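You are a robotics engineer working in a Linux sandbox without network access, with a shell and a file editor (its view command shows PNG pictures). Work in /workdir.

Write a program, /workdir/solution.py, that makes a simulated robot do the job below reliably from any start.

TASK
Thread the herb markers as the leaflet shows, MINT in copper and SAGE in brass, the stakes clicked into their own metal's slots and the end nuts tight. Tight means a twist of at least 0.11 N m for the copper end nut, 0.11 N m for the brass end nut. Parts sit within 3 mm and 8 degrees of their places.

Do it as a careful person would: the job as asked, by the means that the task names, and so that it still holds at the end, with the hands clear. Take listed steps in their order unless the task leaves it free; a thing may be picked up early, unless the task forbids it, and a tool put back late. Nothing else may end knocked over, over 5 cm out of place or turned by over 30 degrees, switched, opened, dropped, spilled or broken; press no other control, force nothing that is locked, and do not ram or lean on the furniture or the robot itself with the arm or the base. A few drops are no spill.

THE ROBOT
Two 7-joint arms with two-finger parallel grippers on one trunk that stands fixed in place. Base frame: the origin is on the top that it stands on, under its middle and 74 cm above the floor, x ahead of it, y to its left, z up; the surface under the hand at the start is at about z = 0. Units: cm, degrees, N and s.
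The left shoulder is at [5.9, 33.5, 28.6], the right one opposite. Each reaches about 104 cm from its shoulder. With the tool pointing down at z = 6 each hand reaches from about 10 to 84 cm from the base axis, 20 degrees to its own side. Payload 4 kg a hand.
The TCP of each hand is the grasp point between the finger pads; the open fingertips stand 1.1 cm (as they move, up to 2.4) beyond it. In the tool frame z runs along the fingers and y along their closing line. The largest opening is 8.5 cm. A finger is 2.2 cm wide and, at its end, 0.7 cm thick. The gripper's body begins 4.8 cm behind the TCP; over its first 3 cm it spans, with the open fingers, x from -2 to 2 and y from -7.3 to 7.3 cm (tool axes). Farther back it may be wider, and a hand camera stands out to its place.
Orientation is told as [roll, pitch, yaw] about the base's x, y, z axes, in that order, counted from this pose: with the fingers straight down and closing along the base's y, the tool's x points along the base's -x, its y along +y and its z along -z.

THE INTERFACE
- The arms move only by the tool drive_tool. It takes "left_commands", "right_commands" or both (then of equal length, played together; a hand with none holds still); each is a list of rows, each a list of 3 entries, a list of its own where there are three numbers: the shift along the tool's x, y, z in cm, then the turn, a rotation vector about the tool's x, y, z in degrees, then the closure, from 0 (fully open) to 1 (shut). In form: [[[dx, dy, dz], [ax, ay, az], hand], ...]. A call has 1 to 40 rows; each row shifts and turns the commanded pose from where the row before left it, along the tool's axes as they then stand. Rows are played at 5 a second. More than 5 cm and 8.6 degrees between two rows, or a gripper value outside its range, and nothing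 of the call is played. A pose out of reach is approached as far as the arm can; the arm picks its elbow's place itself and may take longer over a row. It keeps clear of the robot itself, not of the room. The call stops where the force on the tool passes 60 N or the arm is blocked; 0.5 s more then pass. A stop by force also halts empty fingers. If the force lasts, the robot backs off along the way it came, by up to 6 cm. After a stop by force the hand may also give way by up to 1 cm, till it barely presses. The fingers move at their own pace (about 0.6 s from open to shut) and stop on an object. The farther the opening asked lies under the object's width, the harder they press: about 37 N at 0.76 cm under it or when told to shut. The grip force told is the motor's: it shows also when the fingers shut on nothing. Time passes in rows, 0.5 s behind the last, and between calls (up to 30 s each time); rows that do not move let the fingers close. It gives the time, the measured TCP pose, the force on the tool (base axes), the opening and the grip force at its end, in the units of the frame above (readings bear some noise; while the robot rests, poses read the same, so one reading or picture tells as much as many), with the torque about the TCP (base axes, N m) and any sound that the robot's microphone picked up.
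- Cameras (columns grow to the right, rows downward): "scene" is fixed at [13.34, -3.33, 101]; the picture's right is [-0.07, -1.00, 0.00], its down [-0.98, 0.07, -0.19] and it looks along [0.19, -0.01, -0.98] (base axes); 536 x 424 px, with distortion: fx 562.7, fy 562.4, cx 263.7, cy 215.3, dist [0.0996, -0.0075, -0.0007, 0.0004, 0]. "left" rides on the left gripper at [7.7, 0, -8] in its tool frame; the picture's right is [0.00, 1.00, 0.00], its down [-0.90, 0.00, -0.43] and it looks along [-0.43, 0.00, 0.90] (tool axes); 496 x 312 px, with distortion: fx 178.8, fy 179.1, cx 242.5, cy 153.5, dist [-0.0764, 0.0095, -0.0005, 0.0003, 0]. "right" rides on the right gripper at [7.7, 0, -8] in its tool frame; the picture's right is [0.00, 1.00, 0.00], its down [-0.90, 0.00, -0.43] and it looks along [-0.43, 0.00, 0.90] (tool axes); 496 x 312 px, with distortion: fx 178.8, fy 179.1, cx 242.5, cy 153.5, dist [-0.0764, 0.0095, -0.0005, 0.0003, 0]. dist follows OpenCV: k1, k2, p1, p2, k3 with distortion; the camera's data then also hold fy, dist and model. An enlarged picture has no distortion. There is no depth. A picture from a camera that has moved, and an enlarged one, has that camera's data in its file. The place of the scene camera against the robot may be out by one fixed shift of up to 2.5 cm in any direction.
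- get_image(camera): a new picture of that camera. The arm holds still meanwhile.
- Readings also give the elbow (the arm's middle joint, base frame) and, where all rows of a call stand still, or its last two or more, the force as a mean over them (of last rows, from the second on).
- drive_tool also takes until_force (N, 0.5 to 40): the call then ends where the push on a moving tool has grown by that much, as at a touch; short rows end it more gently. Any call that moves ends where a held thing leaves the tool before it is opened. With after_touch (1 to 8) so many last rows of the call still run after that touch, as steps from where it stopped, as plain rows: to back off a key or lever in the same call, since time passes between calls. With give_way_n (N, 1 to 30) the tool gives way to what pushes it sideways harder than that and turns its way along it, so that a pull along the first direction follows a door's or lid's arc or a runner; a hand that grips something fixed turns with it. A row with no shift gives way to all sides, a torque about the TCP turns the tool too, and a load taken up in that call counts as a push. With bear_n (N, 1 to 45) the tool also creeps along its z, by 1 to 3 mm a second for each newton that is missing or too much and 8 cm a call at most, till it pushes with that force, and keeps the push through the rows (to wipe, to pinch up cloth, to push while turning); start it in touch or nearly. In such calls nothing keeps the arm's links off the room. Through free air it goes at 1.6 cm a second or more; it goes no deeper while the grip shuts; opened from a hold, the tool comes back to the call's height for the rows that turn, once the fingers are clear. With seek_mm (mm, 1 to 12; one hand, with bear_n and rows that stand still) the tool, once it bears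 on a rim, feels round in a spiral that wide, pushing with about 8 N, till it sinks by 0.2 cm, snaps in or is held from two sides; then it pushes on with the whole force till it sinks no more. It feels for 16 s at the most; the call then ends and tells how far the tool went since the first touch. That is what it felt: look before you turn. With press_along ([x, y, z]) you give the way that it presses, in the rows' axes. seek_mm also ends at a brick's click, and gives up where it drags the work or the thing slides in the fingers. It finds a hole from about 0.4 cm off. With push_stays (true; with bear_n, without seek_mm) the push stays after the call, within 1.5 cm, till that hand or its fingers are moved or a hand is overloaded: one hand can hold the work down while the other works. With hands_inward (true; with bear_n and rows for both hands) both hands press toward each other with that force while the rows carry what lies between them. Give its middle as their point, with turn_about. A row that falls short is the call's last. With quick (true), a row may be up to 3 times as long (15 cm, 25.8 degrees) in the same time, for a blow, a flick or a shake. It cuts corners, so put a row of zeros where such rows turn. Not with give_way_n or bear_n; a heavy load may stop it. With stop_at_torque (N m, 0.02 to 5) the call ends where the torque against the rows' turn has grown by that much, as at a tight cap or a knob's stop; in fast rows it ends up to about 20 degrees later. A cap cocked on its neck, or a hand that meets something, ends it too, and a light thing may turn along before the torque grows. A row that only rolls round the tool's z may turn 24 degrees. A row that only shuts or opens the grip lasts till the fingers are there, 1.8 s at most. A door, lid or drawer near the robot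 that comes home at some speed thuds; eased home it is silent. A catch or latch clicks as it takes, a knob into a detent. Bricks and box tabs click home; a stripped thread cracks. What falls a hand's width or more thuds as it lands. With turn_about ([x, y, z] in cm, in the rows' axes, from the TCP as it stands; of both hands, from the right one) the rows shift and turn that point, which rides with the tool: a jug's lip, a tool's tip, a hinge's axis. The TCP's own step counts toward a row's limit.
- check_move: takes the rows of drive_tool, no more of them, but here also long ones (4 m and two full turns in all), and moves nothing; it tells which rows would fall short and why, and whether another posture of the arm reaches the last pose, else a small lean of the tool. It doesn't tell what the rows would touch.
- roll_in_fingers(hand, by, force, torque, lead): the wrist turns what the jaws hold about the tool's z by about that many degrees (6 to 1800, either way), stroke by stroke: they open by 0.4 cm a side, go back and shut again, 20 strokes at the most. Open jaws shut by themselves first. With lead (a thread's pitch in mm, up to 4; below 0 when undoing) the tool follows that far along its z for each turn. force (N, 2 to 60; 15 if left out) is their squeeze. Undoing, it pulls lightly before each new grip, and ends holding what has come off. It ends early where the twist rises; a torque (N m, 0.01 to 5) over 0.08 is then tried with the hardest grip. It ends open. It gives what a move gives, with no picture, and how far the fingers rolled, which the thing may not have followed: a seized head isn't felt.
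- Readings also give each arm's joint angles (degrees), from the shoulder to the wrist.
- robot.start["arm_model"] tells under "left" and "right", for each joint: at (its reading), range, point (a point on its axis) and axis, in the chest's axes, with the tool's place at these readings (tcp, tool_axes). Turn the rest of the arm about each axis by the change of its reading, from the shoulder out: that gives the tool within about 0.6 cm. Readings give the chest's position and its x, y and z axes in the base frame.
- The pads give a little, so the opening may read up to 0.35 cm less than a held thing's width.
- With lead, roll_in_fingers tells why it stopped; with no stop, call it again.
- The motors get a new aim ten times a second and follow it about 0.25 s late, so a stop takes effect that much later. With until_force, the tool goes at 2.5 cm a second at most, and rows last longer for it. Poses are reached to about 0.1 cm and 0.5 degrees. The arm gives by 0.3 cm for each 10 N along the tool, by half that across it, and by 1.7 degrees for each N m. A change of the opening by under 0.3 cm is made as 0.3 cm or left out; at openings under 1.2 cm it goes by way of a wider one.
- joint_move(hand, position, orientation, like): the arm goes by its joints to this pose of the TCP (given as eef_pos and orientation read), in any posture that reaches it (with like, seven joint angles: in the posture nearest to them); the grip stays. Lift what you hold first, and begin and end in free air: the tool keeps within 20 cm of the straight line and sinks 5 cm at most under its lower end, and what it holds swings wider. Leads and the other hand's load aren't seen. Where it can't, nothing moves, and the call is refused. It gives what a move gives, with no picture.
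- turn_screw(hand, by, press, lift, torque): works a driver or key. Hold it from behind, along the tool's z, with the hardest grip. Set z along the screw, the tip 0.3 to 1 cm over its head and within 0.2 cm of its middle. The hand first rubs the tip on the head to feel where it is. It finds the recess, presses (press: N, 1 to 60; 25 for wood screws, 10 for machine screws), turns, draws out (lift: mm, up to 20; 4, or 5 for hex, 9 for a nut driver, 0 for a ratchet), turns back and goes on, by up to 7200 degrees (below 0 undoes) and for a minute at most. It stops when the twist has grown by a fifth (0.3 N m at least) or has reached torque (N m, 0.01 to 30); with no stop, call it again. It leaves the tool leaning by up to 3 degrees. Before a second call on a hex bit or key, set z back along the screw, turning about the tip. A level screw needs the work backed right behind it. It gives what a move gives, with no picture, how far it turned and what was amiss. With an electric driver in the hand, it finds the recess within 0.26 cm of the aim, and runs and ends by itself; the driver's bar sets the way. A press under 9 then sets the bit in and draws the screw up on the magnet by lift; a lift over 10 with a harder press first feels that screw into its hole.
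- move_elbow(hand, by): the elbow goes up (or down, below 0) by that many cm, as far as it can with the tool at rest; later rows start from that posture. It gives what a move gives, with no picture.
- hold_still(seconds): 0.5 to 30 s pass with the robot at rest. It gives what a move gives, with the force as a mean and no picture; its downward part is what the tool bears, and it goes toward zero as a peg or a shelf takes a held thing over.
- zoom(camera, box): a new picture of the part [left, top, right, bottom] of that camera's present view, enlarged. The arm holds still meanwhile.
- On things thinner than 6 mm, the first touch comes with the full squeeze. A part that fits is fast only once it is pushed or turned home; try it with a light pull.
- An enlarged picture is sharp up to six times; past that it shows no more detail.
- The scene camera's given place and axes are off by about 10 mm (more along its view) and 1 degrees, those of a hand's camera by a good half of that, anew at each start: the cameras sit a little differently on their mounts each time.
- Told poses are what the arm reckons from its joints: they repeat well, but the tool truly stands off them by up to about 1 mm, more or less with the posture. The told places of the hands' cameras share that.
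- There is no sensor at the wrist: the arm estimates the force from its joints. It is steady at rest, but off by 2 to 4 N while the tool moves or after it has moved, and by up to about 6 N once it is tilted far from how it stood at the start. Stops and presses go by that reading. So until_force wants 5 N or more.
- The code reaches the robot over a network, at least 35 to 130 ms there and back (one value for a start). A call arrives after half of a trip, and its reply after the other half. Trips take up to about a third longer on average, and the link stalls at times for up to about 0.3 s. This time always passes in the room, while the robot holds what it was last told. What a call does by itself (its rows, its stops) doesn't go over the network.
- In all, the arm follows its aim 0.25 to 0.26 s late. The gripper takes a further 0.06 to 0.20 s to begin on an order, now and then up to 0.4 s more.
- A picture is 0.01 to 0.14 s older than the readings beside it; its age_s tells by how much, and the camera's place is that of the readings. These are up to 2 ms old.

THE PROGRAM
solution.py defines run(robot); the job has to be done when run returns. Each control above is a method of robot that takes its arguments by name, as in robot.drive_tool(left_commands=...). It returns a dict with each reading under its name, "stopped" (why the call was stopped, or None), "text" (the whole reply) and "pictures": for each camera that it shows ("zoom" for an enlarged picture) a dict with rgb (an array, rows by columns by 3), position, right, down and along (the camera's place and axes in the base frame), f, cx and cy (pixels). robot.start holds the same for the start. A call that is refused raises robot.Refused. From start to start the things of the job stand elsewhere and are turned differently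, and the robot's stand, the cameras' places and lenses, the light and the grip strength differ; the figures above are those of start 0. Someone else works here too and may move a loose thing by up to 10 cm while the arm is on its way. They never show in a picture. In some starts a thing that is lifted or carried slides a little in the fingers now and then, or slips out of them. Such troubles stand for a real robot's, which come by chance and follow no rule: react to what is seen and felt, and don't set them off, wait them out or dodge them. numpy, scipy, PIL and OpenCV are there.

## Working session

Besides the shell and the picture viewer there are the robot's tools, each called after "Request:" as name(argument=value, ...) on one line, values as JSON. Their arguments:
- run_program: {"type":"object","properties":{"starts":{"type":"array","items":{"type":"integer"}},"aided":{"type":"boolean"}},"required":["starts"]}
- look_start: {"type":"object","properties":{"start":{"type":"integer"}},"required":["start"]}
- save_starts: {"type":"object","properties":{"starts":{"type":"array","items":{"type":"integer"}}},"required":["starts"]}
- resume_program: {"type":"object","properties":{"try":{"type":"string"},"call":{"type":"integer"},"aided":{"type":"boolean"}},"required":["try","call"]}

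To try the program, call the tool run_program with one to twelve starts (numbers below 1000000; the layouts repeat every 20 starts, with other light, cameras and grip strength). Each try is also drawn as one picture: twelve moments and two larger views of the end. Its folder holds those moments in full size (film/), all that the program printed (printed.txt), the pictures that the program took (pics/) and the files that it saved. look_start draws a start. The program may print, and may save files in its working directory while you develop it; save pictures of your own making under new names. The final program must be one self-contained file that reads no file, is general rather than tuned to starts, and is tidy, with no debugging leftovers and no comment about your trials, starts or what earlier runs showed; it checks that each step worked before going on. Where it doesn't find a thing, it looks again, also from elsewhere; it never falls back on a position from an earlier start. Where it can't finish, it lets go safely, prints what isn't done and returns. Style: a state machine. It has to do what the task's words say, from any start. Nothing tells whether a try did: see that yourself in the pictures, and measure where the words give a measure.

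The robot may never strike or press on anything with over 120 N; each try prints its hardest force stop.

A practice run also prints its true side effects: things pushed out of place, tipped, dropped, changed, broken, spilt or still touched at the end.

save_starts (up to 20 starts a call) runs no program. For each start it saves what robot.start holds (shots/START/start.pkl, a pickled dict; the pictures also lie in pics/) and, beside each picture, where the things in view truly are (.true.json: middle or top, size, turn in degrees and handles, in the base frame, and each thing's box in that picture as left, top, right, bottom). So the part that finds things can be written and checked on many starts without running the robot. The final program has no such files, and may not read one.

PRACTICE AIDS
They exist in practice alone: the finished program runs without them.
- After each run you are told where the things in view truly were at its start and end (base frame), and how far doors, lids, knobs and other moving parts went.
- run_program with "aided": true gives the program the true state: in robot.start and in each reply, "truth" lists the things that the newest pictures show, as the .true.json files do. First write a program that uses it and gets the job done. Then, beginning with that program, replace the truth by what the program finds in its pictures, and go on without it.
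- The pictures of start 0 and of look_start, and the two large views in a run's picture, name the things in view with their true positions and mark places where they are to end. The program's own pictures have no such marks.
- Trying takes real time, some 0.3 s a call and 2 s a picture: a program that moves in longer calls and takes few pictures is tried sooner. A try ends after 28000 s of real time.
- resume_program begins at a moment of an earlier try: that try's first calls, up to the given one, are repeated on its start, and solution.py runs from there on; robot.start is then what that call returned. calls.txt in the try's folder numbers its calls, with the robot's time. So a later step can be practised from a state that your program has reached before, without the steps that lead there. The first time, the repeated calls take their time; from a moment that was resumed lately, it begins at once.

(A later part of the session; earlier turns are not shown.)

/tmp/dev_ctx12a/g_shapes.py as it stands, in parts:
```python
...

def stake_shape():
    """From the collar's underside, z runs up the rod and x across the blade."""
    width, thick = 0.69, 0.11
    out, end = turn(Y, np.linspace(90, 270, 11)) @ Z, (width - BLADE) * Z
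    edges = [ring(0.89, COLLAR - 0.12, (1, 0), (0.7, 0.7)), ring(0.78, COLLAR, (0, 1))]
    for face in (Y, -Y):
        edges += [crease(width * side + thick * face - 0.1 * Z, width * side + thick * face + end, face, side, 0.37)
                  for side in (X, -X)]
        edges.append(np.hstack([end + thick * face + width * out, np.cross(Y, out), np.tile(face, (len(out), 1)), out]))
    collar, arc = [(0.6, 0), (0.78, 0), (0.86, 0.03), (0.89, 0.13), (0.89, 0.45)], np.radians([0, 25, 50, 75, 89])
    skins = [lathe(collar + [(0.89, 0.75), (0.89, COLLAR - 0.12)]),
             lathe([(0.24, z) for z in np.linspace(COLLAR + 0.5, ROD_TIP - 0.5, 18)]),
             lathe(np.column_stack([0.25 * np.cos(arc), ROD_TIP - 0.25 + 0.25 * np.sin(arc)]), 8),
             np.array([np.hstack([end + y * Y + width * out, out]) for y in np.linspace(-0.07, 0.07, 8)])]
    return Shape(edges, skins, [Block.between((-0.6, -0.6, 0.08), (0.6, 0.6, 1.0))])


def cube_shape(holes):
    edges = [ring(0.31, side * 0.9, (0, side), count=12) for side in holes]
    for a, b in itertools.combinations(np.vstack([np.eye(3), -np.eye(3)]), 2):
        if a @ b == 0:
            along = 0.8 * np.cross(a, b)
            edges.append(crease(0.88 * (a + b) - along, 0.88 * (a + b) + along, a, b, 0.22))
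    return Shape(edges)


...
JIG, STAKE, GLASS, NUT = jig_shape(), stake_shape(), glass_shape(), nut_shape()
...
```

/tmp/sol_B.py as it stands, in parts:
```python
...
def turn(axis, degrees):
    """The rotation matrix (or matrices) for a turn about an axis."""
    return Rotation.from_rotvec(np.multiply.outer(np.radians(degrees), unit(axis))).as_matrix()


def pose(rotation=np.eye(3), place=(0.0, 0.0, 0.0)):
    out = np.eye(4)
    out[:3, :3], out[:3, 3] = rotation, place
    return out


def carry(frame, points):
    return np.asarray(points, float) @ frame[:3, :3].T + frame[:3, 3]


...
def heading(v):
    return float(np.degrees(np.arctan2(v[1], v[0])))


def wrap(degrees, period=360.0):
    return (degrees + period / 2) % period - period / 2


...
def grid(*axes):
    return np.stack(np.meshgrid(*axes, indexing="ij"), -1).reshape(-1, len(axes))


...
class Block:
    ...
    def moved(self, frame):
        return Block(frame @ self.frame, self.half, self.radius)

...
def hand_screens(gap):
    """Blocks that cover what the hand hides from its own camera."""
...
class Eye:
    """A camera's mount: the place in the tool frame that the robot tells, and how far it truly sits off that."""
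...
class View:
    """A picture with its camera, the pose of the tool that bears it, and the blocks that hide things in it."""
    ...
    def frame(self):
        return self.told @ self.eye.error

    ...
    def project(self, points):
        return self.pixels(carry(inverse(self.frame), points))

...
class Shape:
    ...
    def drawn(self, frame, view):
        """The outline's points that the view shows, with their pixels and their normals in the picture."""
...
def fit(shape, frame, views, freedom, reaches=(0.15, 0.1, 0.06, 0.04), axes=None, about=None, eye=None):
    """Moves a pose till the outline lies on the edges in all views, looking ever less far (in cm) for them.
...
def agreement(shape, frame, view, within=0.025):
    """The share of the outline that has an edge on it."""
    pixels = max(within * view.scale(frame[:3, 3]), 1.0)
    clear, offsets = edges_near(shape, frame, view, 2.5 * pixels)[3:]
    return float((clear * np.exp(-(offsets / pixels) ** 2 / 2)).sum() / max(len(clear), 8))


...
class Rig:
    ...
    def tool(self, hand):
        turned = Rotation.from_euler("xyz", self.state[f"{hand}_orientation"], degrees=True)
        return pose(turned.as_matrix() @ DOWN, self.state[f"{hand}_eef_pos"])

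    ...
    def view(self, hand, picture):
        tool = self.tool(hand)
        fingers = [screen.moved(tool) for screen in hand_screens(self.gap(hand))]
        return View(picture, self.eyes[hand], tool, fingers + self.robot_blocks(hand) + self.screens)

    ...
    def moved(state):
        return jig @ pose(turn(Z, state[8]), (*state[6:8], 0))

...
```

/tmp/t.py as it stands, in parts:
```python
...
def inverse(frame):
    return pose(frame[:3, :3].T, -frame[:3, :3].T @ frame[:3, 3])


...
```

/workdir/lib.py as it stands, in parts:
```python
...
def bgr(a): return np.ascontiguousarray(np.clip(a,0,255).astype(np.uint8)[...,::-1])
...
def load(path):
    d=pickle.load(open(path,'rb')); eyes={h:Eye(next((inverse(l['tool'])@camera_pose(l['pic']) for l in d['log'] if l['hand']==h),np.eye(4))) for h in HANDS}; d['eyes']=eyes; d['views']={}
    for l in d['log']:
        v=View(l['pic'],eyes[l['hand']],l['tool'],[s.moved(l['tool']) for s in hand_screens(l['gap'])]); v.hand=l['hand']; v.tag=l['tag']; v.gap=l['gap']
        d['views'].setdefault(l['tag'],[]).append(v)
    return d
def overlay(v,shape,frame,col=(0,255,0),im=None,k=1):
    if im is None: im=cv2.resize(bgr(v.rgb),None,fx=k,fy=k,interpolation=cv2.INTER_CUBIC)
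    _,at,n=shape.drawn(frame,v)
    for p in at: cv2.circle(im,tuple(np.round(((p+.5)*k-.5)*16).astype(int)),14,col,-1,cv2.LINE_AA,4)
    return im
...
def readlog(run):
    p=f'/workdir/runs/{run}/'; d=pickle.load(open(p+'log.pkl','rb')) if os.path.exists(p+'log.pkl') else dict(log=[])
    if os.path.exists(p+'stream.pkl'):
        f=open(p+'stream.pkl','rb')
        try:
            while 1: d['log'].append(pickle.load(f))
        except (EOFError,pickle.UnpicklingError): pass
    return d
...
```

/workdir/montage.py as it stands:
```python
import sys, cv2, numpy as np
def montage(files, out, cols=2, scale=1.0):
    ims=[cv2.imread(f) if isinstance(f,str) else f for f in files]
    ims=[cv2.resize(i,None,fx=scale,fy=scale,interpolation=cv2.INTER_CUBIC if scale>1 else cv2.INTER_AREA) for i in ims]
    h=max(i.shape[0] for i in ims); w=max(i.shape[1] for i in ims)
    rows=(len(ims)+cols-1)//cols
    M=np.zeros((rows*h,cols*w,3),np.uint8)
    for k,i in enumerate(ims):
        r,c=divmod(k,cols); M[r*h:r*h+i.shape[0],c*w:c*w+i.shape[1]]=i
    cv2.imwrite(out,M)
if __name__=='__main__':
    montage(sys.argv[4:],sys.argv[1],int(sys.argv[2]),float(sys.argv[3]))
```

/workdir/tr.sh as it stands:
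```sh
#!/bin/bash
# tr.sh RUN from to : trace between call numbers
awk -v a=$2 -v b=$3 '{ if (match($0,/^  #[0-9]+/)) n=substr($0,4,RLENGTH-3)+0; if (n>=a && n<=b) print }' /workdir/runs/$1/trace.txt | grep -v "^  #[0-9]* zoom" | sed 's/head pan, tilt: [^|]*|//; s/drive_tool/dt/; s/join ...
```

```bash
cd /workdir; ./tr.sh 035_start35 58 84 200; echo; ./tr.sh 035_start32 100 122 200
```

```text
  #58 t=211 dt right  -> [ 27.49 -15.03  24.52] z[-0.35  0.74 -0.57] yaw 115 gap 3.46 F[-1.8  1.3  1.7] 
  #59 t=212 dt right  -> [ 29.52 -19.54  27.93] z[-0.35  0.74 -0.58] yaw 115 gap 3.46 F[-0.1  1.5 -0.3] 
== INSERT after #59 t=212 : copper stake in its slot
  #60 t=215 jm right  -> [ 39.97 -40.04  32.07] z[-0.  0. -1.] yaw 120 gap 3.46 F[-1.1  1.1  1.3] 
    hanging_stake: share 0.76 change [-0.01 -0.03  0.07 -0.23  0.13  2.76] foot moved [-0.01  0.09  0.03]
  #62 t=218 jm left  -> [ 30.73 -10.87  23.22] z[ 0. -0. -1.] yaw 36 gap 0.49 F[-1.2 -2.7  0.8] 
    track_jig: moved 0.046634708902174624 share 0.68 [34.2  -8.02  7.4 ] z[-0.  0.  1.] head -141.1
    hanging_stake: share 0.75 change [ 0.05 -0.01  0.09 -0.02 -0.55 -0.02] foot moved [-0.09 -0.07  0.09]
  #65 t=220 dt left  -> [ 30.63 -10.84  20.83] z[ 0.01  0.   -1.  ] yaw 36 gap 0.49 F[ 0.1 -0.9  0.5] 
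    foot go [ 0.03 -0.08  1.19] off aim [-0.07  0.01 -0.01] 0.32
    hanging_stake: share 0.77 change [-0.03  0.   -0.04  0.    0.29 -0.1 ] foot moved [ 0.05  0.04 -0.04]
  #67 t=221 dt left  -> [ 30.79 -10.85  20.25] z[ 0. -0. -1.] yaw 37 gap 0.49 F[-0.9 -2.5  1.1] 
    foot go [-0.04  0.04  0.57] off aim [ 0.01  0.01 -0.04] 0.22
  #68 t=223 dt left {'until_force': 6.0} -> [ 30.78 -10.89  19.7 ] z[ 0.01 -0.   -1.  ] yaw 37 gap 0.49 F[-0.2 -1.2  0.9] stopped in row 7 (left hand): the force on the tool changed by as much as was 
    foot feel [-0.02  0.13  0.02] off aim [0. 0. 0.] 0.0
  #69 t=225 dt left {'bear_n': 8, 'press_along': [0.0, 0.01, 1.0]} -> [ 30.82 -10.94  19.69] z[ 0.01 -0.   -1.  ] yaw 37 gap 0.49 F[-0.6 -0.1  7.9] 
  #70 t=242 dt left {'bear_n': 8, 'press_along': [0.01, 0.01, 1.0], 'seek_mm': 4} -> [ 30.92 -10.95  19.54] z[ 0.01 -0.01 -1.  ] yaw 36 gap 0.49 F[-0.6 -1.2  9. ] the left tool went since the first to
  SETBACK the blade did not find the slot
== RECOVER after #70 t=242 : copper stake in its slot
  #71 t=243 dt left  -> [ 30.83 -10.8   22.77] z[ 0.   -0.01 -1.  ] yaw 37 gap 0.49 F[-0.7 -1.3  1.1] 
  #72 t=244 dt left  -> [ 31.03 -11.04  23.23] z[ 0.01 -0.01 -1.  ] yaw 36 gap 0.49 F[ 0.2 -1.   0.3] 
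== INSERT after #72 t=244 : copper stake in its slot
    hanging_stake: share 0.60 change [ 0.09  0.01  0.21  0.18 -0.96 -2.54] foot moved [-0.14 -0.14  0.21]
  #74 t=245 jm left  -> [ 30.72 -10.87  23.02] z[ 0.02  0.01 -1.  ] yaw 39 gap 0.49 F[-0.3 -1.5  0.7] 
    track_jig: moved 0.040331337366660655 share 0.67 [34.23 -8.04  7.4 ] z[-0.  0.  1.] head -141.1
    hanging_stake: share 0.67 change [ 0.04 -0.    0.06  0.03 -0.41  0.32] foot moved [-0.06 -0.06  0.06]
  #77 t=246 dt left  -> [ 30.72 -10.81  20.57] z[ 0.02  0.02 -1.  ] yaw 39 gap 0.49 F[-1.7 -2.9  3.1] 
    foot go [-0.05 -0.06  1.16] off aim [-0.01  0.06 -0.04] 0.27
    hanging_stake: share 0.65 change [-0.03  0.   -0.04  0.1   0.29 -1.32] foot moved [ 0.05  0.03 -0.04]
  #79 t=247 dt left  -> [ 30.7  -10.95  20.11] z[ 0.02  0.01 -1.  ] yaw 40 gap 0.49 F[-1.5 -0.1  2. ] 
    foot go [0.07 0.07 0.66] off aim [-0.05 -0.01  0.01] 0.18
  #80 t=249 dt left {'until_force': 6.0} -> [ 30.77 -10.98  19.56] z[ 0.02  0.01 -1.  ] yaw 40 gap 0.49 F[-0.9 -0.7  2.7] stopped in row 6 (left hand): the force on the tool changed by as much as was 
    foot feel [0.04 0.13 0.11] off aim [0. 0. 0.] 0.0
  #81 t=252 dt left {'bear_n': 8, 'press_along': [0.02, 0.0, 1.0]} -> [ 30.78 -11.01  19.56] z[ 0.02  0.01 -1.  ] yaw 40 gap 0.49 F[-1.1 -0.1  7.8] 
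  #82 t=269 dt left {'bear_n': 8, 'press_along': [0.02, 0.0, 1.0], 'seek_mm': 4} -> [ 30.92 -11.01  19.41] z[ 0.02  0.01 -1.  ] yaw 39 gap 0.49 F[-1.6 -2.1  9.2] the left tool went since the first tou
  SETBACK the blade did not find the slot
== RECOVER after #82 t=269 : copper stake in its slot
  #83 t=270 dt left  -> [ 30.75 -10.82  22.41] z[ 0.02  0.02 -1.  ] yaw 40 gap 0.49 F[-0.3  0.1  1. ] 
  #84 t=270 dt left  -> [ 31.   -11.02  22.99] z[ 0.01  0.   -1.  ] yaw 39 gap 0.49 F[-1.6 -1.4  0.8] 
== SET_DOWN after #84 t=270 : copper stake in its slot

  #100 t=306 dt right  -> [ 29.58 -19.58  28.03] z[-0.35  0.74 -0.58] yaw 115 gap 3.56 F[-3.3  0.7  0.6] 
== INSERT after #100 t=306 : brass stake in its slot
  #101 t=309 jm right  -> [ 40.05 -40.02  32.04] z[ 0.  0. -1.] yaw 120 gap 3.56 F[-2.6 -0.1  0.8] 
    hanging_stake: share 0.64 change [-0.09 -0.03 -0.17 -0.17  0.9  -2.41] foot moved [ 0.21  0.01 -0.15]
  #103 t=313 jm left  -> [35.83  8.59 23.45] z[-0.01 -0.01 -1.  ] yaw 4 gap 0.43 F[ 0.  -2.6  2.4] 
    track_jig: moved 0.04073292951281695 share 0.86 [31.32  8.41  7.4 ] z[0. 0. 1.] head -178.9
    hanging_stake: share 0.71 change [-0.01 -0.   -0.03  0.03  0.09 -0.54] foot moved [ 0.02 -0.   -0.03]
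  #106 t=315 dt left  -> [35.83  8.55 21.13] z[-0.01 -0.   -1.  ] yaw 4 gap 0.43 F[ 0.4 -3.1  3.1] 
    foot go [-0.03 -0.1   1.16] off aim [ 0.01  0.04 -0.04] 0.25
    hanging_stake: share 0.71 change [-0.    0.    0.01  0.11  0.04 -0.82] foot moved [ 0.01 -0.02  0.01]
  #108 t=316 dt left  -> [35.8   8.45 20.6 ] z[-0.01 -0.01 -1.  ] yaw 5 gap 0.43 F[ 1.9 -5.1  3. ] 
    foot go [0.01 0.06 0.64] off aim [-0.01  0.   -0.01] 0.19
  #109 t=317 dt left {'until_force': 6.0} -> [35.81  8.37 20.27] z[-0.01 -0.   -1.  ] yaw 5 gap 0.43 F[ 1.6 -3.8  2. ] stopped in row 5 (left hand): the force on the tool changed by as much as was ask
    foot feel [0.   0.12 0.31] off aim [0. 0. 0.] 0.0
  #110 t=320 dt left {'bear_n': 8, 'press_along': [-0.01, 0.0, 1.0]} -> [35.83  8.36 20.27] z[-0.01 -0.   -1.  ] yaw 5 gap 0.43 F[ 1.8 -1.5  6.8] 
  #111 t=336 dt left {'bear_n': 8, 'press_along': [-0.01, 0.0, 1.0], 'seek_mm': 4} -> [36.39  8.5  20.04] z[-0.   -0.01 -1.  ] yaw 5 gap 0.49 F[3.1 0.5 7.8] the left tool went since the first touch: [
  SETBACK the blade did not find the slot
== RECOVER after #111 t=336 : brass stake in its slot
  #112 t=338 dt left  -> [36.27  8.39 23.09] z[-0.02 -0.02 -1.  ] yaw 5 gap 0.49 F[-0.2 -2.9 -1.5] 
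== INSERT after #112 t=338 : brass stake in its slot
    hanging_stake: share 0.69 change [ 0.35  0.01  0.16  0.16 -3.42 -1.71] foot moved [-0.72 -0.04  0.17]
  #114 t=339 jm left  -> [35.8   8.51 23.25] z[ 0.05 -0.   -1.  ] yaw 6 gap 0.49 F[ 1.2 -3.2  0.3] 
    track_jig: moved 0.05559235249803544 share 0.87 [31.28  8.38  7.4 ] z[0. 0. 1.] head -179.0
    hanging_stake: share 0.74 change [-0.05 -0.   -0.08 -0.01  0.44 -0.03] foot moved [ 0.09  0.   -0.08]
  #117 t=340 dt left  -> [35.69  8.46 21.07] z[ 0.04  0.   -1.  ] yaw 6 gap 0.49 F[ 2.  -3.1  0.5] 
    foot go [ 0.06 -0.02  1.17] off aim [-0.07 -0.   -0.03] 0.3
    hanging_stake: share 0.75 change [ 0.01  0.    0.01  0.04 -0.06 -0.01] foot moved [-0.01 -0.01  0.01]
  #119 t=341 dt left  -> [35.84  8.49 20.51] z[ 0.04  0.   -1.  ] yaw 7 gap 0.49 F[ 2.2 -3.   2.1] 
    foot go [-0.07 -0.04  0.62] off aim [ 0.01  0.03 -0.01] 0.17
  #120 t=342 dt left {'until_force': 6.0} -> [35.78  8.49 20.07] z[ 0.04  0.   -1.  ] yaw 7 gap 0.49 F[-0.5 -2.7  2.3] stopped in row 5 (left hand): the force on the tool changed by as much as was ask
    foot feel [ 0.01 -0.06  0.18] off aim [0. 0. 0.] 0.0
  #121 t=345 dt left {'bear_n': 8, 'press_along': [0.04, 0.0, 1.0]} -> [35.8   8.44 20.07] z[ 0.04  0.   -1.  ] yaw 7 gap 0.49 F[-1.  -1.8  9.3] 
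  #122 t=362 dt left {'bear_n': 8, 'press_along': [0.04, 0.0, 1.0], 'seek_mm': 4} -> [35.85  8.5  19.96] z[ 0.04 -0.   -1.  ] yaw 6 gap 0.49 F[ 1.4 -2.9  6.8] the left tool went since the first touch:
  SETBACK the blade did not find the slot
== RECOVER after #122 t=362 : brass stake in its slot
```

```bash
cd /workdir; grep -n "def hanging_stake" -B2 -A28 dev/j_parts.py; grep -n "def offered_stake" -A22 dev/j_parts.py; grep -n "def plan_hand_over" -B22 -A25 dev/l_plan.py
```

```text
310-
311-
312:def hanging_stake(frame, view):
313-    """The pose of a stake that is held by its rod, or None. It may have slid and swung between the pads."""
314-    steps = grid([0], [0], np.arange(-0.6, 1.6, 0.1), [0], np.arange(-15, 15.1, 0.25), [0])
315-    pads = view.tool @ pose(place=0.5 * Z)
316-    seed = search_steps(STAKE, [frame], view, steps, pads, 4.5)
317-    found, share = best_fit(STAKE, [frame, seed], [view], (0.001, 0.02, 0.1, 0.5, 3, 8), (0.06, 0.04, 0.03, 0.02),
318-                            pads[:3, :3], pads[:3, 3])
319-    return found if share > 0.35 else None
320-
321-
322-def on_axis(kind, frame, view):
323-    """The pose of a part on its rod or a stake (no kind) in its slot, if it is seen at or just above a pose."""
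324-    shape, turns = (kind.shape, np.arange(-45, 45, 3) if kind.letter else [0]) if kind else (STAKE, [0])
325-    shifts = (-0.05, 0, 0.05)
326-    seed = search_steps(shape, [frame], view, grid(shifts, shifts, np.arange(-0.1, 0.8, 0.1), [0], [0], turns), frame)
327-    found, share = best_fit(shape, [seed, frame], [view], (0.03, 0.03, 0.1, 0.5, 0.5, 3), (0.08, 0.05, 0.04))
328-    if kind and kind.letter:
329-        return found if share > OUTLINE_MATCH and letter_match(kind.letter, found, view) > 0.7 else None
330-    return found if share > OUTLINE_MATCH else None
301:def offered_stake(frame, giver_view, taker_view):
302-    """The pose of a stake that is held by its collar, as both hands' cameras see it, or None."""
303-    collar, axes, views = carry(frame, Z * COLLAR / 2), giver_view.tool[:3, :3], [giver_view, taker_view]
304-    shifts = np.arange(-0.8, 0.81, 0.1)
305-    steps = grid(shifts, [0], shifts, [0], np.arange(-20, 20.1, 0.5), [0])
306-    seed = search_steps(STAKE, [frame], taker_view, steps, pose(axes, collar), 8.0, 0.06)
307-    found = best_fit(STAKE, [frame, seed], views, (0.3, 0.3, 0.3, 4, 4, 4), (0.2, 0.1, 0.06, 0.04), about=collar)[0]
308-    found, share = rolled(found, views)
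309-    return found if share > 0.35 else None
310-
311-
312-def hanging_stake(frame, view):
313-    """The pose of a stake that is held by its rod, or None. It may have slid and swung between the pads."""
314-    steps = grid([0], [0], np.arange(-0.6, 1.6, 0.1), [0], np.arange(-15, 15.1, 0.25), [0])
315-    pads = view.tool @ pose(place=0.5 * Z)
316-    seed = search_steps(STAKE, [frame], view, steps, pads, 4.5)
317-    found, share = best_fit(STAKE, [frame, seed], [view], (0.001, 0.02, 0.1, 0.5, 3, 8), (0.06, 0.04, 0.03, 0.02),
318-                            pads[:3, :3], pads[:3, 3])
319-    return found if share > 0.35 else None
320-
321-
322-def on_axis(kind, frame, view):
323-    """The pose of a part on its rod or a stake (no kind) in its slot, if it is seen at or just above a pose."""
187-        rotation = np.column_stack([side * np.cross(axis, down), side * axis, down])
188-        for x, sunk in (over_blade if spin % 180 else beside_blade) if down[2] < -0.6 else ():
189-            yield (3 + abs(roll) / 20 + abs(x) - sunk, COLLAR,
190-                   pose(rotation, carry(stake, Z * COLLAR / 2) + rotation @ (x, 0, sunk - fingertip(COLLAR))))
191-
192-
193-def plan_stake_grasp(rig, hand, metal, stake):
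194-    """The grasp of a lying stake: one from which it can be handed over or, failing that, moved to a better place."""
195-    ways, options = list(stake_pinches(stake)), []
196-    blocks = [block for block in rig.blocks(but=(metal,)) + rig.robot_blocks(hand) if block.distance(stake[:3, 3]) < 45]
197-    for width, spare in itertools.product((COLLAR_WIDTH, COLLAR, ROD_WIDTH), (1.4, 0.8)):
198-        costs, _, tools = zip(*(way for way in ways if way[1] == width))
199-        balls = swept(tools, width, spare, (2.5, APPROACH))
200-        for cost, tool, room in zip(costs, tools, clearance(balls, blocks)):
201-            if room > 0.05:
202-                awkward = not all(rod_grasps(shifted(inverse(tool) @ stake, x * X)) for x in (-0.3, 0.3))
203-                options.append((cost + (spare < 1) + 6 * awkward + 5 * max(0.25 - room, 0),
204-                                [tool @ pose(place=-APPROACH * Z), tool, shifted(tool, LIFT * Z)], width, spare))
205-    (hover, tool, _), posture, width, spare = rig.choose(hand, options)
206-    return Grasp(0, tool, hover, posture, width + spare, width, inverse(tool) @ stake)
207-
208-
209:def plan_hand_over(rig, giver, held):
210-    """The giver's pose and posture for offering a stake's rod, and the taker's grasp in the stake's frame."""
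211-    taker, side, best = OTHER[giver], rig.arms[giver].side, (np.inf, None)
212-    spins = np.array([0, 180]) - heading(held[1, :3])
213-    for z, x, y, yaw, tilt, spin, grasp in itertools.product(
214-            (23, 28, 33), (27, 33, 39), (6, 14, 22), (0, 25, -25), (35, 50), spins, rod_grasps(held)):
215-        stake = pose(turn(Z, yaw) @ turn(X, side * tilt) @ turn(Z, spin), (x, side * y, z))
216-        giving, taking = stake @ inverse(held), [stake @ grasp @ pose(place=-9 * Z), stake @ grasp]
217-        if giving[2, 2] > 0 or best[0] < 1 + z / 50:
218-            continue
219-        room = min(clearance(place_balls(giving, np.vstack([hand_balls(3.5), stake_balls(held)])), rig.blocks()).min(),
220-                   clearance(place_balls(taking, hand_balls(2.5)), rig.blocks()).min())
221-        if room > 2.5:
222-            posture, strain = rig.posture(giver, [giving, giving @ pose(place=-APPROACH * Z)])
223-            if strain + z / 50 < best[0]:
224-                cost = strain + rig.posture(taker, taking)[1] + z / 50
225-                best = min(best, (cost, (giving, posture, grasp)), key=lambda pair: pair[0])
226-    if best[1] is None:
227-        raise OutOfReach("there is no place to hand the stake over")
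228-    return best[1]
```

```bash
cd /workdir; cat > t82.py <<'E'
from lib import *
import sys
ims=[]
for a in sys.argv[3:]:
    run,ns=a.split(':'); d=readlog(run)
    for l in d['log']:
        if str(l['n']) in ns.split(','):
            e=Eye(l['mount']); e.error=l['eye']; v=View(l['pic'],e,l['tool'],[s.moved(l['tool']) for s in hand_screens(l['gap'])])
            im=bgr(v.rgb); im2=im.copy()
            for name,F in l.get('drawn',[]): overlay(v,globals()[name],F,im=im2)
            w=im.shape[1]; im=np.hstack([im[:,w//2-70:w//2+70],im2[:,w//2-70:w//2+70]]).copy()
            cv2.putText(im,run[-2:]+':'+str(l['n']),(4,16),0,.5,(0,255,255),1); ims.append(im)
montage(ims,'v/m.png',int(sys.argv[1]),float(sys.argv[2]))
E
python3 t82.py 3 1.6 035_start35:61,66,78 035_start32:102,107,118
```

```text
(no output)
```

View /workdir/v/m.png

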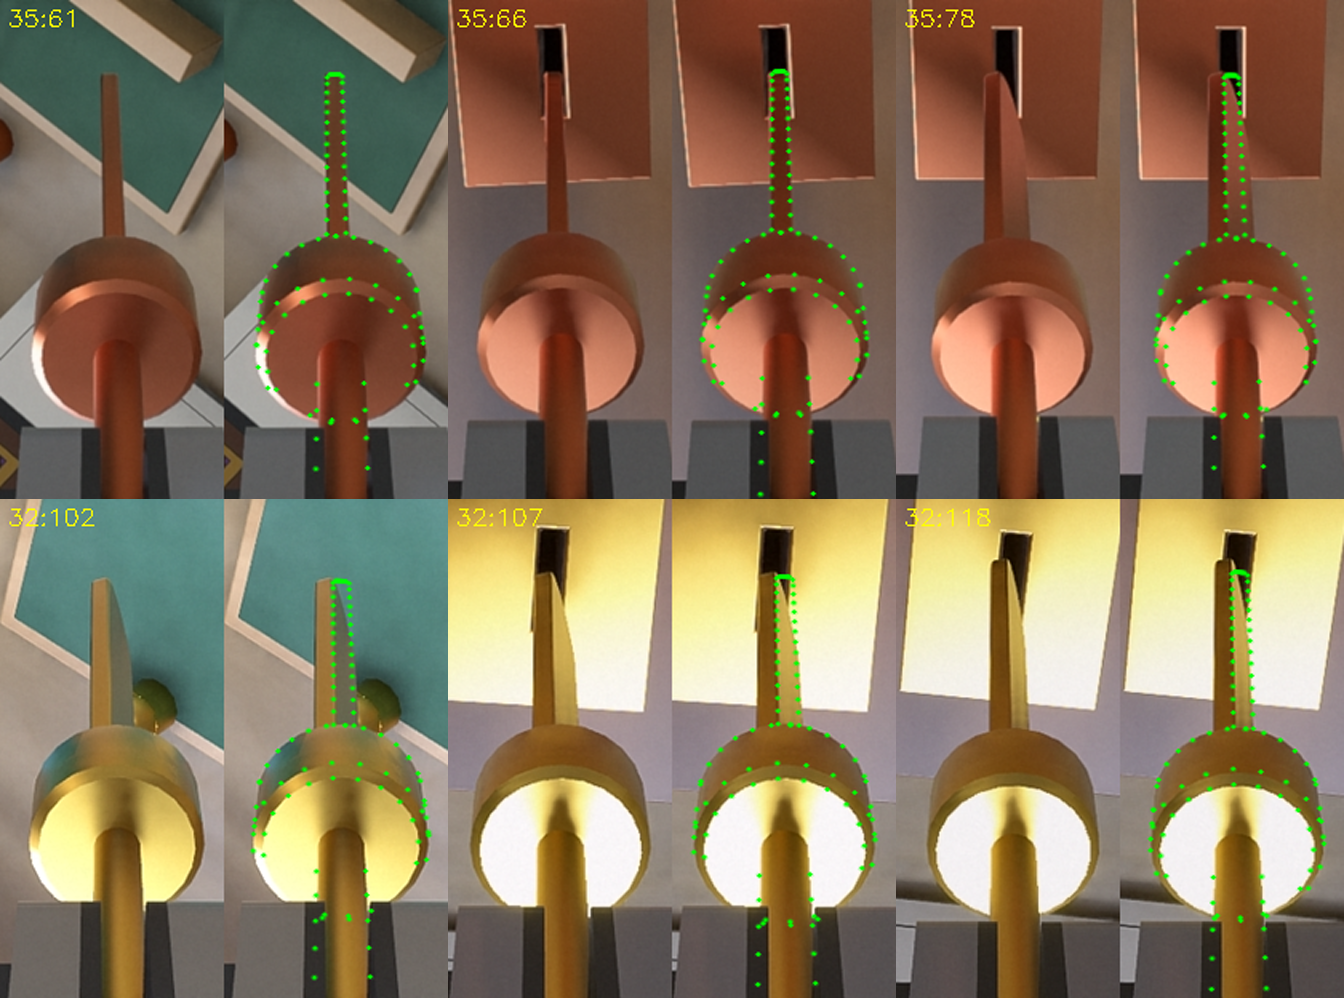

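```bash
cd /workdir; grep -n "def rolled" -A14 dev/j_parts.py; grep -n "def readlog" -A22 lib.py; cat > t83.py <<'E'
# collect hanging-stake pictures
from lib import *
out=[]
for run in sorted(glob.glob('runs/02[0-9]_*')+glob.glob('runs/035_*')):
    if not os.path.exists(run+'/stream.pkl'): continue
    f=open(run+'/stream.pkl','rb')
    try:
        while True:
            l=pickle.load(f)
            if l['n']>260: break
            if l['tag'].endswith('_insert') and any(n=='STAKE' for n,_ in l.get('drawn',[])):
                l['run']=run[5:]; l['jpg']=cv2.imencode('.png',l['pic']['rgb'])[1]; l['pic']=dict(l['pic'],rgb=None); out.append(l)
    except Exception as e: pass
pickle.dump(out,open('data/hang.pkl','wb')); print(len(out),sum(bool(l['truth']) for l in out))
l=next(l for l in out if l['truth']); print([t for t in l['truth'] if 'stake' in t['name']], l['drawn'])
E
python3 t83.py
```

```text
283:def rolled(frame, views):
284-    """A stake's pose with the blade rolled as the views show it, and the share of its outline that fits."""
285-    found = [fit(STAKE, frame @ pose(turn(Z, spin)), views, (0.1, 0.1, 0.1, 1, 1, 10), (0.1, 0.06, 0.04))
286-             for spin in range(-80, 81, 20)]
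287-    return max(found, key=lambda pair: pair[1] - 0.02 * (turn_between(pair[0], frame) > 10))
288-
289-
290-def locate_stake(metal, guess, views):
291-    """The exact pose of a lying stake from close views, or None."""
292-    middle, tinted = guess[:2, 3], [in_metal(view, metal, guess[:3, 3]) for view in views]
293-    rotations = lying(heading(guess[:3, 2]) + grid((0, 180), np.arange(-6, 7, 2)).sum(axis=1), range(-14, 15, 7))
294-    seeds = [seed for height in (0.9, 1.8, ON_RAILS)
295-             for seed in search_plane(STAKE, views + tinted, middle - 12, middle + 12, height, rotations, 0.13, 2)]
296-    frame = best_fit(STAKE, seeds, views + tinted, (0.5, 1, 0.5, 6, 3, 15), (0.3, 0.2, 0.1, 0.06))[0]
297-    frame, share = rolled(frame, views)
70:def readlog(run):
71-    p=f'/workdir/runs/{run}/'; d=pickle.load(open(p+'log.pkl','rb')) if os.path.exists(p+'log.pkl') else dict(log=[])
72-    if os.path.exists(p+'stream.pkl'):
73-        f=open(p+'stream.pkl','rb')
74-        try:
75-            while 1: d['log'].append(pickle.load(f))
76-        except (EOFError,pickle.UnpicklingError): pass
77-    return d
78-def runlog(run,only=None):
79-    d=readlog(run); V={}
80-    for l in d['log']:
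81-        if only is not None and l['n'] not in only: continue
82-        e=Eye(l['mount']); e.error=l['eye']; v=View(l['pic'],e,l['tool'],[s.moved(l['tool']) for s in hand_screens(l['gap'])]); v.hand=l['hand']; v.log=l; V[l['n']]=v
83-    return V,d
84-def tf(F): return f'{F[:3,3]} z{F[:3,2]} head {heading(F[:3,0]):.1f}'
85-def delta(F,F2): d=inverse(F)@F2; return np.r_[d[:3,3],np.degrees(Rotation.from_matrix(d[:3,:3]).as_rotvec())]
426 357
[{'name': 'copper marker stake', 'centre': [36.0, -6.7, 23.6], 'size': [1.8, 1.8, 16.6], 'yaw': 0.0, 'tilt': 34, 'foot_top_z': [16.2, 31.0]}, {'name': 'brass marker stake', 'centre': [38.0, -29.0, 2.8], 'size': [1.8, 1.8, 16.6], 'yaw': -90.0, 'tilt': 90, 'foot_top_z': [1.9, 3.7]}] [('STAKE', array([[-1.  ,  0.03,  0.02, 35.88],
       [-0.02, -0.83,  0.56, -7.98],
       [ 0.03,  0.56,  0.83, 21.77],
       [ 0.  ,  0.  ,  0.  ,  1.  ]]))]
```

```bash
cd /workdir; cat > t84.py <<'E'
from lib import *
import sys
H=pickle.load(open('data/hang.pkl','rb'))
def mk(l):
    e=Eye(l['mount']); e.error=l['eye']; p=dict(l['pic'],rgb=cv2.imdecode(l['jpg'],1))
    return View(p,e,l['tool'],[s.moved(l['tool']) for s in hand_screens(l['gap'])])
def old(l): return [F for n,F in l['drawn'] if n=='STAKE'][-1]
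def truth(l):
    F=old(l); c=carry(F,2.1*Z)
    ts=[t for t in l['truth'] or [] if 'stake' in t['name'] and np.linalg.norm(np.array(t['centre'])-c)<1.5 and t['tilt']<8]
    return ts[0] if ts else None
def err(l,F):
    t=truth(l); return wrap(heading(F[:3,0])-t['yaw'],180)
if __name__=='__main__':
    rows={}
    for l in H:
        if truth(l): rows.setdefault((l['run'],l['n']//12),[]).append(err(l,old(l)))
    e=np.concatenate(list(rows.values())); print(len(e),np.std(e),np.percentile(np.abs(e),[50,75,90,95,100]))
    print([(k,np.round(v)) for k,v in rows.items() if np.abs(v).max()>4])
E
python3 t84.py
```

```text
234 7.503049056483568 [ 1.51  3.33 15.22 20.94 23.24]
[(('020_start0', 8), array([2., 4.])), (('020_start0', 12), array([ -6.,  -7., -18.])), (('020_start0', 13), array([-20., -18.])), (('020_start7', 5), array([10., 10.])), (('021_start20', 5), array([21., 21.])), (('021_start8', 8), array([6.])), (('021_start8', 9), array([5.])), (('022_start0', 9), array([7., 7.])), (('022_start25', 5), array([5., 5.])), (('022_start25', 8), array([5.])), (('022_start25', 9), array([4.])), (('023_start60', 11), array([14., 20.])), (('023_start62', 7), array([21., 22.])), (('024_start60', 9), array([11., 11.])), (('024_start65', 8), array([-15., -15.])), (('024_start65', 13), array([7., 8.])), (('024_start67', 9), array([-22., -22.])), (('024_start67', 10), array([-23., -22., -22.])), (('026_start64', 16), array([19., 21.])), (('027_start66', 13), array([22., 21.])), (('028_start81', 5), array([13., 13.])), (('028_start81', 9), array([ 2.,  1., 15., 16.])), (('028_start81', 10), array([16.])), (('028_start84', 5), array([-19., -19.])), (('028_start84', 9), array([-21., -21.])), (('028_start87', 9), array([11., 12.])), (('029_start101', 9), array([-15., -15.])), (('029_start106',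 9), array([-14., -14.]))]
```

```bash
cd /workdir; cat > t85.py <<'E'
from t84 import *
import time
src=open('dev/g_shapes.py').read(); i=src.index('def stake_shape'); j=src.index('def cube_shape')
def shape(k):
    s=src[i:j].replace('+ end, face, side','+ end, %s*face, side'%k).replace('np.tile(face,','np.tile(%s*face,'%k); d=dict(globals()); exec(s,d); return d['stake_shape']()
def variant(S,spins,free):
    def f(frame,view):
        steps = grid([0], [0], np.arange(-0.6, 1.6, 0.1), [0], np.arange(-15, 15.1, 0.25), [0])
        pads = view.tool @ pose(place=0.5 * Z)
        r=[fit(S,frame@pose(turn(Z,s)),[view],free,(0.04,0.03,0.02),pads[:3,:3],pads[:3,3]) for s in spins]
        return max(r,key=lambda p:p[1])
    return f
L=[l for l in H if truth(l)]
for name,f in dict(k1=variant(STAKE,range(-28,29,4),(0.001,0.02,0.1,0.5,3,4)),k10=variant(shape(10),range(-28,29,4),(0.001,0.02,0.1,0.5,3,4)),k4=variant(shape(4),range(-28,29,4),(0.001,0.02,0.1,0.5,3,4))).items():
    t=time.time(); R=[f(old(l),mk(l)) for l in L]; e=np.array([err(l,r[0]) for l,r in zip(L,R)])
    print(name,round((time.time()-t)/len(L),2),np.std(e).round(1),np.percentile(np.abs(e),[50,75,90,95,100]),[(l['run'][1:],l['n'],round(x),round(err(l,old(l)))) for l,x in zip(L,e) if abs(x)>5][:24])
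E
python3 t85.py
```

```text
k1 0.13 2.2 [ 1.28  2.03  2.88  3.57 20.65] [('21_start8', 107, 6, 6), ('28_start80', 64, 21, 4)]
k10 0.14 3.5 [ 1.11  1.68  2.3   3.71 21.74] [('21_start8', 107, 6, 6), ('22_start21', 114, -5, 0), ('23_start60', 139, 21, 14), ('23_start60', 141, 21, 20), ('24_start65', 96, -18, -15), ('28_start80', 64, 22, 4), ('28_start80', 66, 21, 3), ('29_start106', 111, -14, -14)]
k4 0.13 3.2 [ 1.15  1.81  2.44  3.74 21.36] [('21_start8', 107, 6, 6), ('23_start60', 139, 21, 14), ('23_start60', 141, 21, 20), ('24_start65', 96, -18, -15), ('28_start80', 66, 21, 3), ('29_start106', 111, -14, -14)]
```

```bash
cd /workdir; cat > t86.py <<'E'
exec(open('t85.py').read().split('L=[l')[0])
S=shape(10); ims=[]
for run,n in (('028_start80',64),('023_start60',139),('024_start65',96),('029_start106',111),('021_start8',107)):
    l=next(l for l in H if l['run']==run and l['n']==n); v=mk(l); pads=v.tool@pose(place=.5*Z)
    for nm,SS in (('k1',STAKE),('k10',S)):
        r=[fit(SS,old(l)@pose(turn(Z,s)),[v],(0.001,0.02,0.1,0.5,3,4),(0.04,0.03,0.02),pads[:3,:3],pads[:3,3]) for s in range(-28,29,4)]
        print(run,nm,' '.join(f'{err(l,F):.0f}:{s:.2f}' for F,s in r))
    F=max(r,key=lambda p:p[1])[0]; T=F@pose(turn(Z,-err(l,F)))
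    c=v.project(carry(F,-3*Z)).astype(int)
    cut=lambda im:im[max(c[1]*3-200,0):c[1]*3+200,c[0]*3-70:c[0]*3+70]
    ims.append(cv2.resize(np.hstack([cut(cv2.resize(bgr(v.rgb),None,fx=3,fy=3,interpolation=cv2.INTER_CUBIC)),cut(overlay(v,S,F,k=3)),cut(overlay(v,S,T,k=3))]),(420,400)))
montage(ims,'v/m.png',3,1)
E
python3 t86.py
```

```text
028_start80 k1 -24:0.45 -18:0.55 -17:0.56 -12:0.52 -8:0.52 -0:0.73 1:0.77 4:0.77 5:0.75 13:0.60 16:0.60 21:0.77 22:0.76 28:0.59 33:0.53
028_start80 k10 -24:0.45 -18:0.55 -17:0.56 -12:0.52 -6:0.54 -5:0.55 1:0.69 4:0.68 5:0.67 12:0.51 16:0.54 22:0.75 22:0.75 27:0.56 33:0.53
023_start60 k1 -16:0.61 -10:0.53 -6:0.56 2:0.81 2:0.81 3:0.82 11:0.63 14:0.65 20:0.78 21:0.78 23:0.72 31:0.59 34:0.58 38:0.60 39:0.59
023_start60 k10 -16:0.61 -8:0.55 -5:0.60 -2:0.76 2:0.73 3:0.72 11:0.63 14:0.57 20:0.77 21:0.78 21:0.77 31:0.59 34:0.58 38:0.60 39:0.59
024_start65 k1 -42:0.54 -39:0.54 -35:0.54 -32:0.52 -25:0.56 -24:0.58 -18:0.65 -16:0.63 -12:0.54 -6:0.55 -0:0.71 1:0.72 6:0.61 7:0.61 13:0.50
024_start65 k10 -42:0.54 -39:0.54 -35:0.49 -31:0.48 -25:0.51 -24:0.53 -18:0.65 -16:0.63 -10:0.53 -5:0.56 -5:0.55 1:0.63 6:0.61 7:0.61 13:0.50
029_start106 k1 -42:0.53 -41:0.52 -34:0.47 -30:0.48 -24:0.56 -22:0.56 -17:0.53 -14:0.56 -10:0.54 -7:0.51 -0:0.47 3:0.66 5:0.65 9:0.50 14:0.45
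029_start106 k10 -42:0.53 -41:0.52 -34:0.43 -30:0.44 -23:0.54 -22:0.55 -17:0.53 -14:0.56 -9:0.53 -7:0.52 -1:0.46 3:0.52 6:0.53 9:0.50 14:0.45
021_start8 k1 -19:0.57 -18:0.61 -18:0.63 -13:0.54 -8:0.53 -0:0.71 0:0.71 6:0.71 6:0.71 15:0.49 21:0.61 23:0.61 24:0.57 29:0.43 34:0.43
021_start8 k10 -19:0.57 -18:0.57 -17:0.57 -10:0.47 -5:0.55 -1:0.74 0:0.71 6:0.74 6:0.74 13:0.47 16:0.46 23:0.57 24:0.57 29:0.43 34:0.43
```

View /workdir/v/m.png

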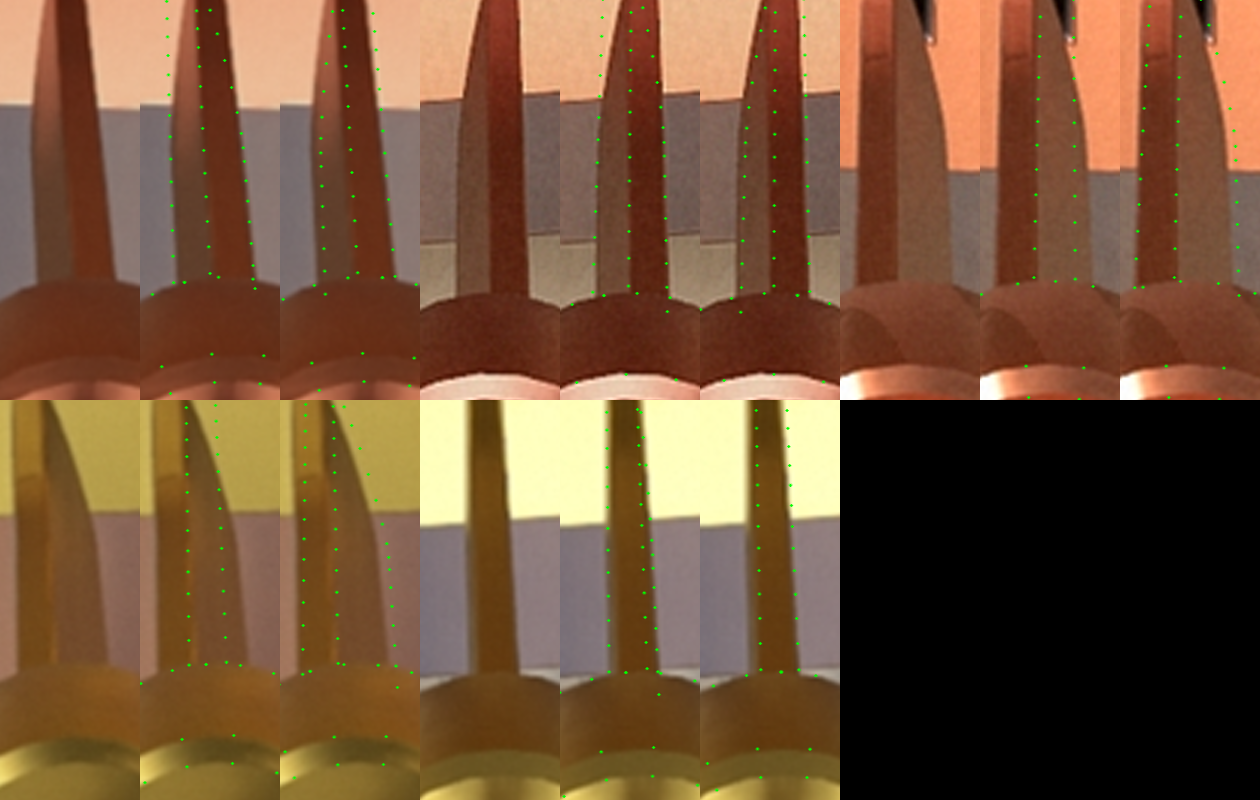

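```bash
cd /workdir; cat > t87.py <<'E'
from t84 import *
src=open('dev/g_shapes.py').read(); i=src.index('def stake_shape'); j=src.index('def cube_shape')
def shape(k,w,t):
    s=src[i:j].replace('+ end, face, side','+ end, %s*face, side'%k).replace('np.tile(face,','np.tile(%s*face,'%k).replace('0.69, 0.11','%s, %s'%(w,t)); d=dict(globals()); exec(s,d); return d['stake_shape']()
if __name__=='__main__':
  L=[l for l in H if truth(l) and abs(err(l,old(l)))>9]; V=[mk(l) for l in L]; print(len(L))
  for w in (.6,.65,.69,.74):
    row=[]
    for t in (.1,.11,.12,.13):
        S=shape(10,w,t); R=[]
        for l,v in zip(L,V):
            pads=v.tool@pose(place=.5*Z); T=old(l)@pose(turn(Z,-err(l,old(l))))
            F,s=fit(S,T,[v],(0.001,0.02,0.1,0.5,3,4),(0.04,0.03,0.02),pads[:3,:3],pads[:3,3]); roll=wrap(heading((inverse(v.tool)@T)[:3,0]),180)
            R.append((s,wrap(heading((inverse(v.tool)@F)[:3,0]),180)/roll if abs(roll)>5 else np.nan))
        row.append(np.nanmedian(R,axis=0))
    print(w,*row)
E
python3 t87.py
```

```text
39
0.6 [0.69 1.09] [0.73 1.08] [0.76 1.1 ] [0.75 1.07]
0.65 [0.68 1.09] [0.74 1.05] [0.77 1.04] [0.75 1.02]
0.69 [0.71 1.07] [0.74 1.02] [0.77 0.98] [0.75 0.97]
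0.74 [0.68 1.  ] [0.73 0.96] [0.74 0.94] [0.73 0.96]
```

```bash
cd /workdir; cat > t88.py <<'E'
from t87 import *
import time
L=[l for l in H if truth(l)]; V=[mk(l) for l in L]
S1,S10=shape(1,.68,.12),shape(10,.68,.12)
R={}
for nm,S in (('k1',S1),('k10',S10)):
    R[nm]=[]
    for l,v in zip(L,V):
        pads=v.tool@pose(place=.5*Z)
        r=[fit(S,old(l)@pose(turn(Z,s)),[v],(0.001,0.02,0.1,0.5,3,4),(0.04,0.03,0.02),pads[:3,:3],pads[:3,3])[0] for s in range(-28,29,4)]
        R[nm].append([(err(l,F),agreement(S1,F,v),agreement(S10,F,v),len(S10.drawn(F,v)[0]),np.linalg.norm((carry(F,2.1*Z)-truth(l)['centre'])[:2])) for F in r])
    R[nm]=np.array(R[nm])
pickle.dump(R,open('data/roll.pkl','wb'))
for nm,A in R.items():
    for sn,sc in dict(a1=A[...,1],a10=A[...,2],both=A[...,1]+A[...,2],count=A[...,2]*A[...,3],half=(A[...,2]-.3)*A[...,3],mix=A[...,1]+(A[...,2]-.3)*A[...,3]/100).items():
        k=sc.argmax(1); e=A[np.arange(len(A)),k,0]; good=np.where(np.abs(A[...,0])<4.5,sc,0).max(1); bad=np.where(np.abs(A[...,0])>8,sc,0).max(1)
        print(nm,sn,np.std(e).round(1),np.percentile(np.abs(e),[50,75,90,95,100]),(np.abs(e)>5).sum(),'margins',np.sort((good-bad)/good)[:8])
E
python3 t88.py
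```

```text
k1 a1 1.7 [ 0.8   1.31  2.23  3.19 14.01] 4 margins [-0.12 -0.03  0.01  0.04  0.05  0.05  0.06  0.06]
k1 a10 1.9 [ 0.65  1.2   1.85  2.64 18.07] 3 margins [-0.14 -0.05 -0.02  0.    0.01  0.01  0.02  0.03]
k1 both 1.5 [ 0.65  1.19  1.85  2.67 14.01] 3 margins [-0.08 -0.08  0.03  0.03  0.04  0.05  0.05  0.07]
k1 count 2.7 [ 0.72  1.51  3.74  5.03 22.19] 12 margins [-0.25 -0.13 -0.   -0.   -0.    0.01  0.03  0.03]
k1 half 2.1 [ 0.67  1.29  2.26  3.95 22.19] 7 margins [-0.8  -0.29  0.01  0.01  0.01  0.04  0.05  0.07]
k1 mix 2.0 [ 0.66  1.2   1.96  3.48 22.19] 5 margins [-0.18 -0.1   0.04  0.05  0.08  0.09  0.09  0.09]
k10 a1 1.5 [ 0.56  1.08  2.04  2.72 14.01] 1 margins [-0.14 -0.04  0.01  0.04  0.05  0.06  0.06  0.07]
k10 a10 2.1 [ 0.5   0.89  1.72  2.61 18.07] 3 margins [-0.16 -0.15 -0.02 -0.    0.03  0.06  0.07  0.07]
k10 both 1.4 [ 0.52  0.91  1.75  2.61 14.01] 1 margins [-0.1  -0.1   0.02  0.03  0.04  0.05  0.06  0.06]
k10 count 2.3 [ 0.58  1.36  3.49  4.94 22.32] 10 margins [-0.37 -0.13  0.03  0.03  0.04  0.05  0.06  0.06]
k10 half 2.1 [ 0.55  0.99  2.58  3.97 22.32] 5 margins [-1.99 -0.33  0.04  0.05  0.1   0.12  0.12  0.12]
k10 mix 2.0 [ 0.54  0.91  1.84  3.4  22.32] 4 margins [-0.21 -0.12  0.04  0.06  0.08  0.08  0.08  0.09]
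```

```bash
cd /workdir; cat > t89.py <<'E'
from t84 import *
src=open('dev/g_shapes.py').read(); i=src.index('def stake_shape'); j=src.index('def cube_shape')
def shape(k,w,t,n):
    s=src[i:j].replace('+ end, face, side','+ end, %s*face, side'%k).replace('np.tile(face,','np.tile(%s*face,'%k).replace('0.69, 0.11','%s, %s'%(w,t)).replace('270, 11','270, %d'%n); d=dict(globals()); exec(s,d); return d['stake_shape']()
L=[l for l in H if truth(l)]; V=[mk(l) for l in L]
for k,w,n in ((10,.68,11),(10,.68,25),(3,.68,25),(3,.66,25),(1,.68,25)):
    S=shape(k,w,.12,n); A=[]
    for l,v in zip(L,V):
        pads=v.tool@pose(place=.5*Z)
        r=[fit(S,old(l)@pose(turn(Z,s)),[v],(0.001,0.02,0.1,0.5,3,4),(0.04,0.03,0.02),pads[:3,:3],pads[:3,3]) for s in range(-28,29,4)]
        A.append([(err(l,F),s) for F,s in r])
    A=np.array(A); sc=A[...,1]; kk=sc.argmax(1); e=A[np.arange(len(A)),kk,0]; good=np.where(np.abs(A[...,0])<4.5,sc,0).max(1); bad=np.where(np.abs(A[...,0])>8,sc,0).max(1)
    print(k,w,n,np.std(e).round(1),np.percentile(np.abs(e),[50,75,90,95,100]),'margins',np.sort((good-bad)/good)[:8],[(l['run'][1:],l['n'],round(x),round(s,2)) for l,x,s in zip(L,e,sc.max(1)) if abs(x)>5])
E
python3 t89.py
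```

```text
10 0.68 11 2.1 [ 0.5   0.89  1.72  2.61 18.07] margins [-0.16 -0.15 -0.02 -0.    0.03  0.06  0.07  0.07] [('24_start65', 96, -18, np.float64(0.65)), ('24_start65', 98, -16, np.float64(0.62)), ('29_start106', 111, -14, np.float64(0.57))]
10 0.68 25 2.7 [ 0.53  0.93  1.63  2.77 30.  ] margins [-0.2  -0.14 -0.11 -0.02  0.01  0.03  0.04  0.04] [('21_start25', 66, 5, np.float64(0.76)), ('24_start65', 96, -18, np.float64(0.64)), ('28_start84', 109, -30, np.float64(0.49)), ('29_start106', 111, -14, np.float64(0.56))]
3 0.68 25 3.0 [ 0.63  1.13  1.99  3.   30.  ] margins [-0.22 -0.14 -0.11 -0.02  0.01  0.01  0.03  0.04] [('20_start0', 98, 6, np.float64(0.52)), ('24_start65', 96, -18, np.float64(0.64)), ('28_start84', 109, -30, np.float64(0.49)), ('29_start106', 111, -22, np.float64(0.57))]
3 0.66 25 3.5 [ 0.67  1.19  2.15  3.06 30.47] margins [-0.22 -0.13 -0.1  -0.08 -0.04 -0.01 -0.    0.04] [('20_start0', 100, 5, np.float64(0.49)), ('20_start0', 146, -8, np.float64(0.4)), ('24_start65', 96, -18, np.float64(0.64)), ('24_start67', 114, -26, np.float64(0.6)), ('28_start84', 109, -30, np.float64(0.5)), ('29_start106', 111, -22, np.float64(0.58))]
1 0.68 25 1.5 [0.8  1.32 2.17 2.92 7.74] margins [-0.08 -0.05 -0.02  0.05  0.05  0.06  0.06  0.07] [('20_start0', 98, 6, np.float64(0.52)), ('20_start0', 146, -8, np.float64(0.4)), ('28_start84', 109, -5, np.float64(0.51)), ('29_start106', 111, 6, np.float64(0.59))]
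```

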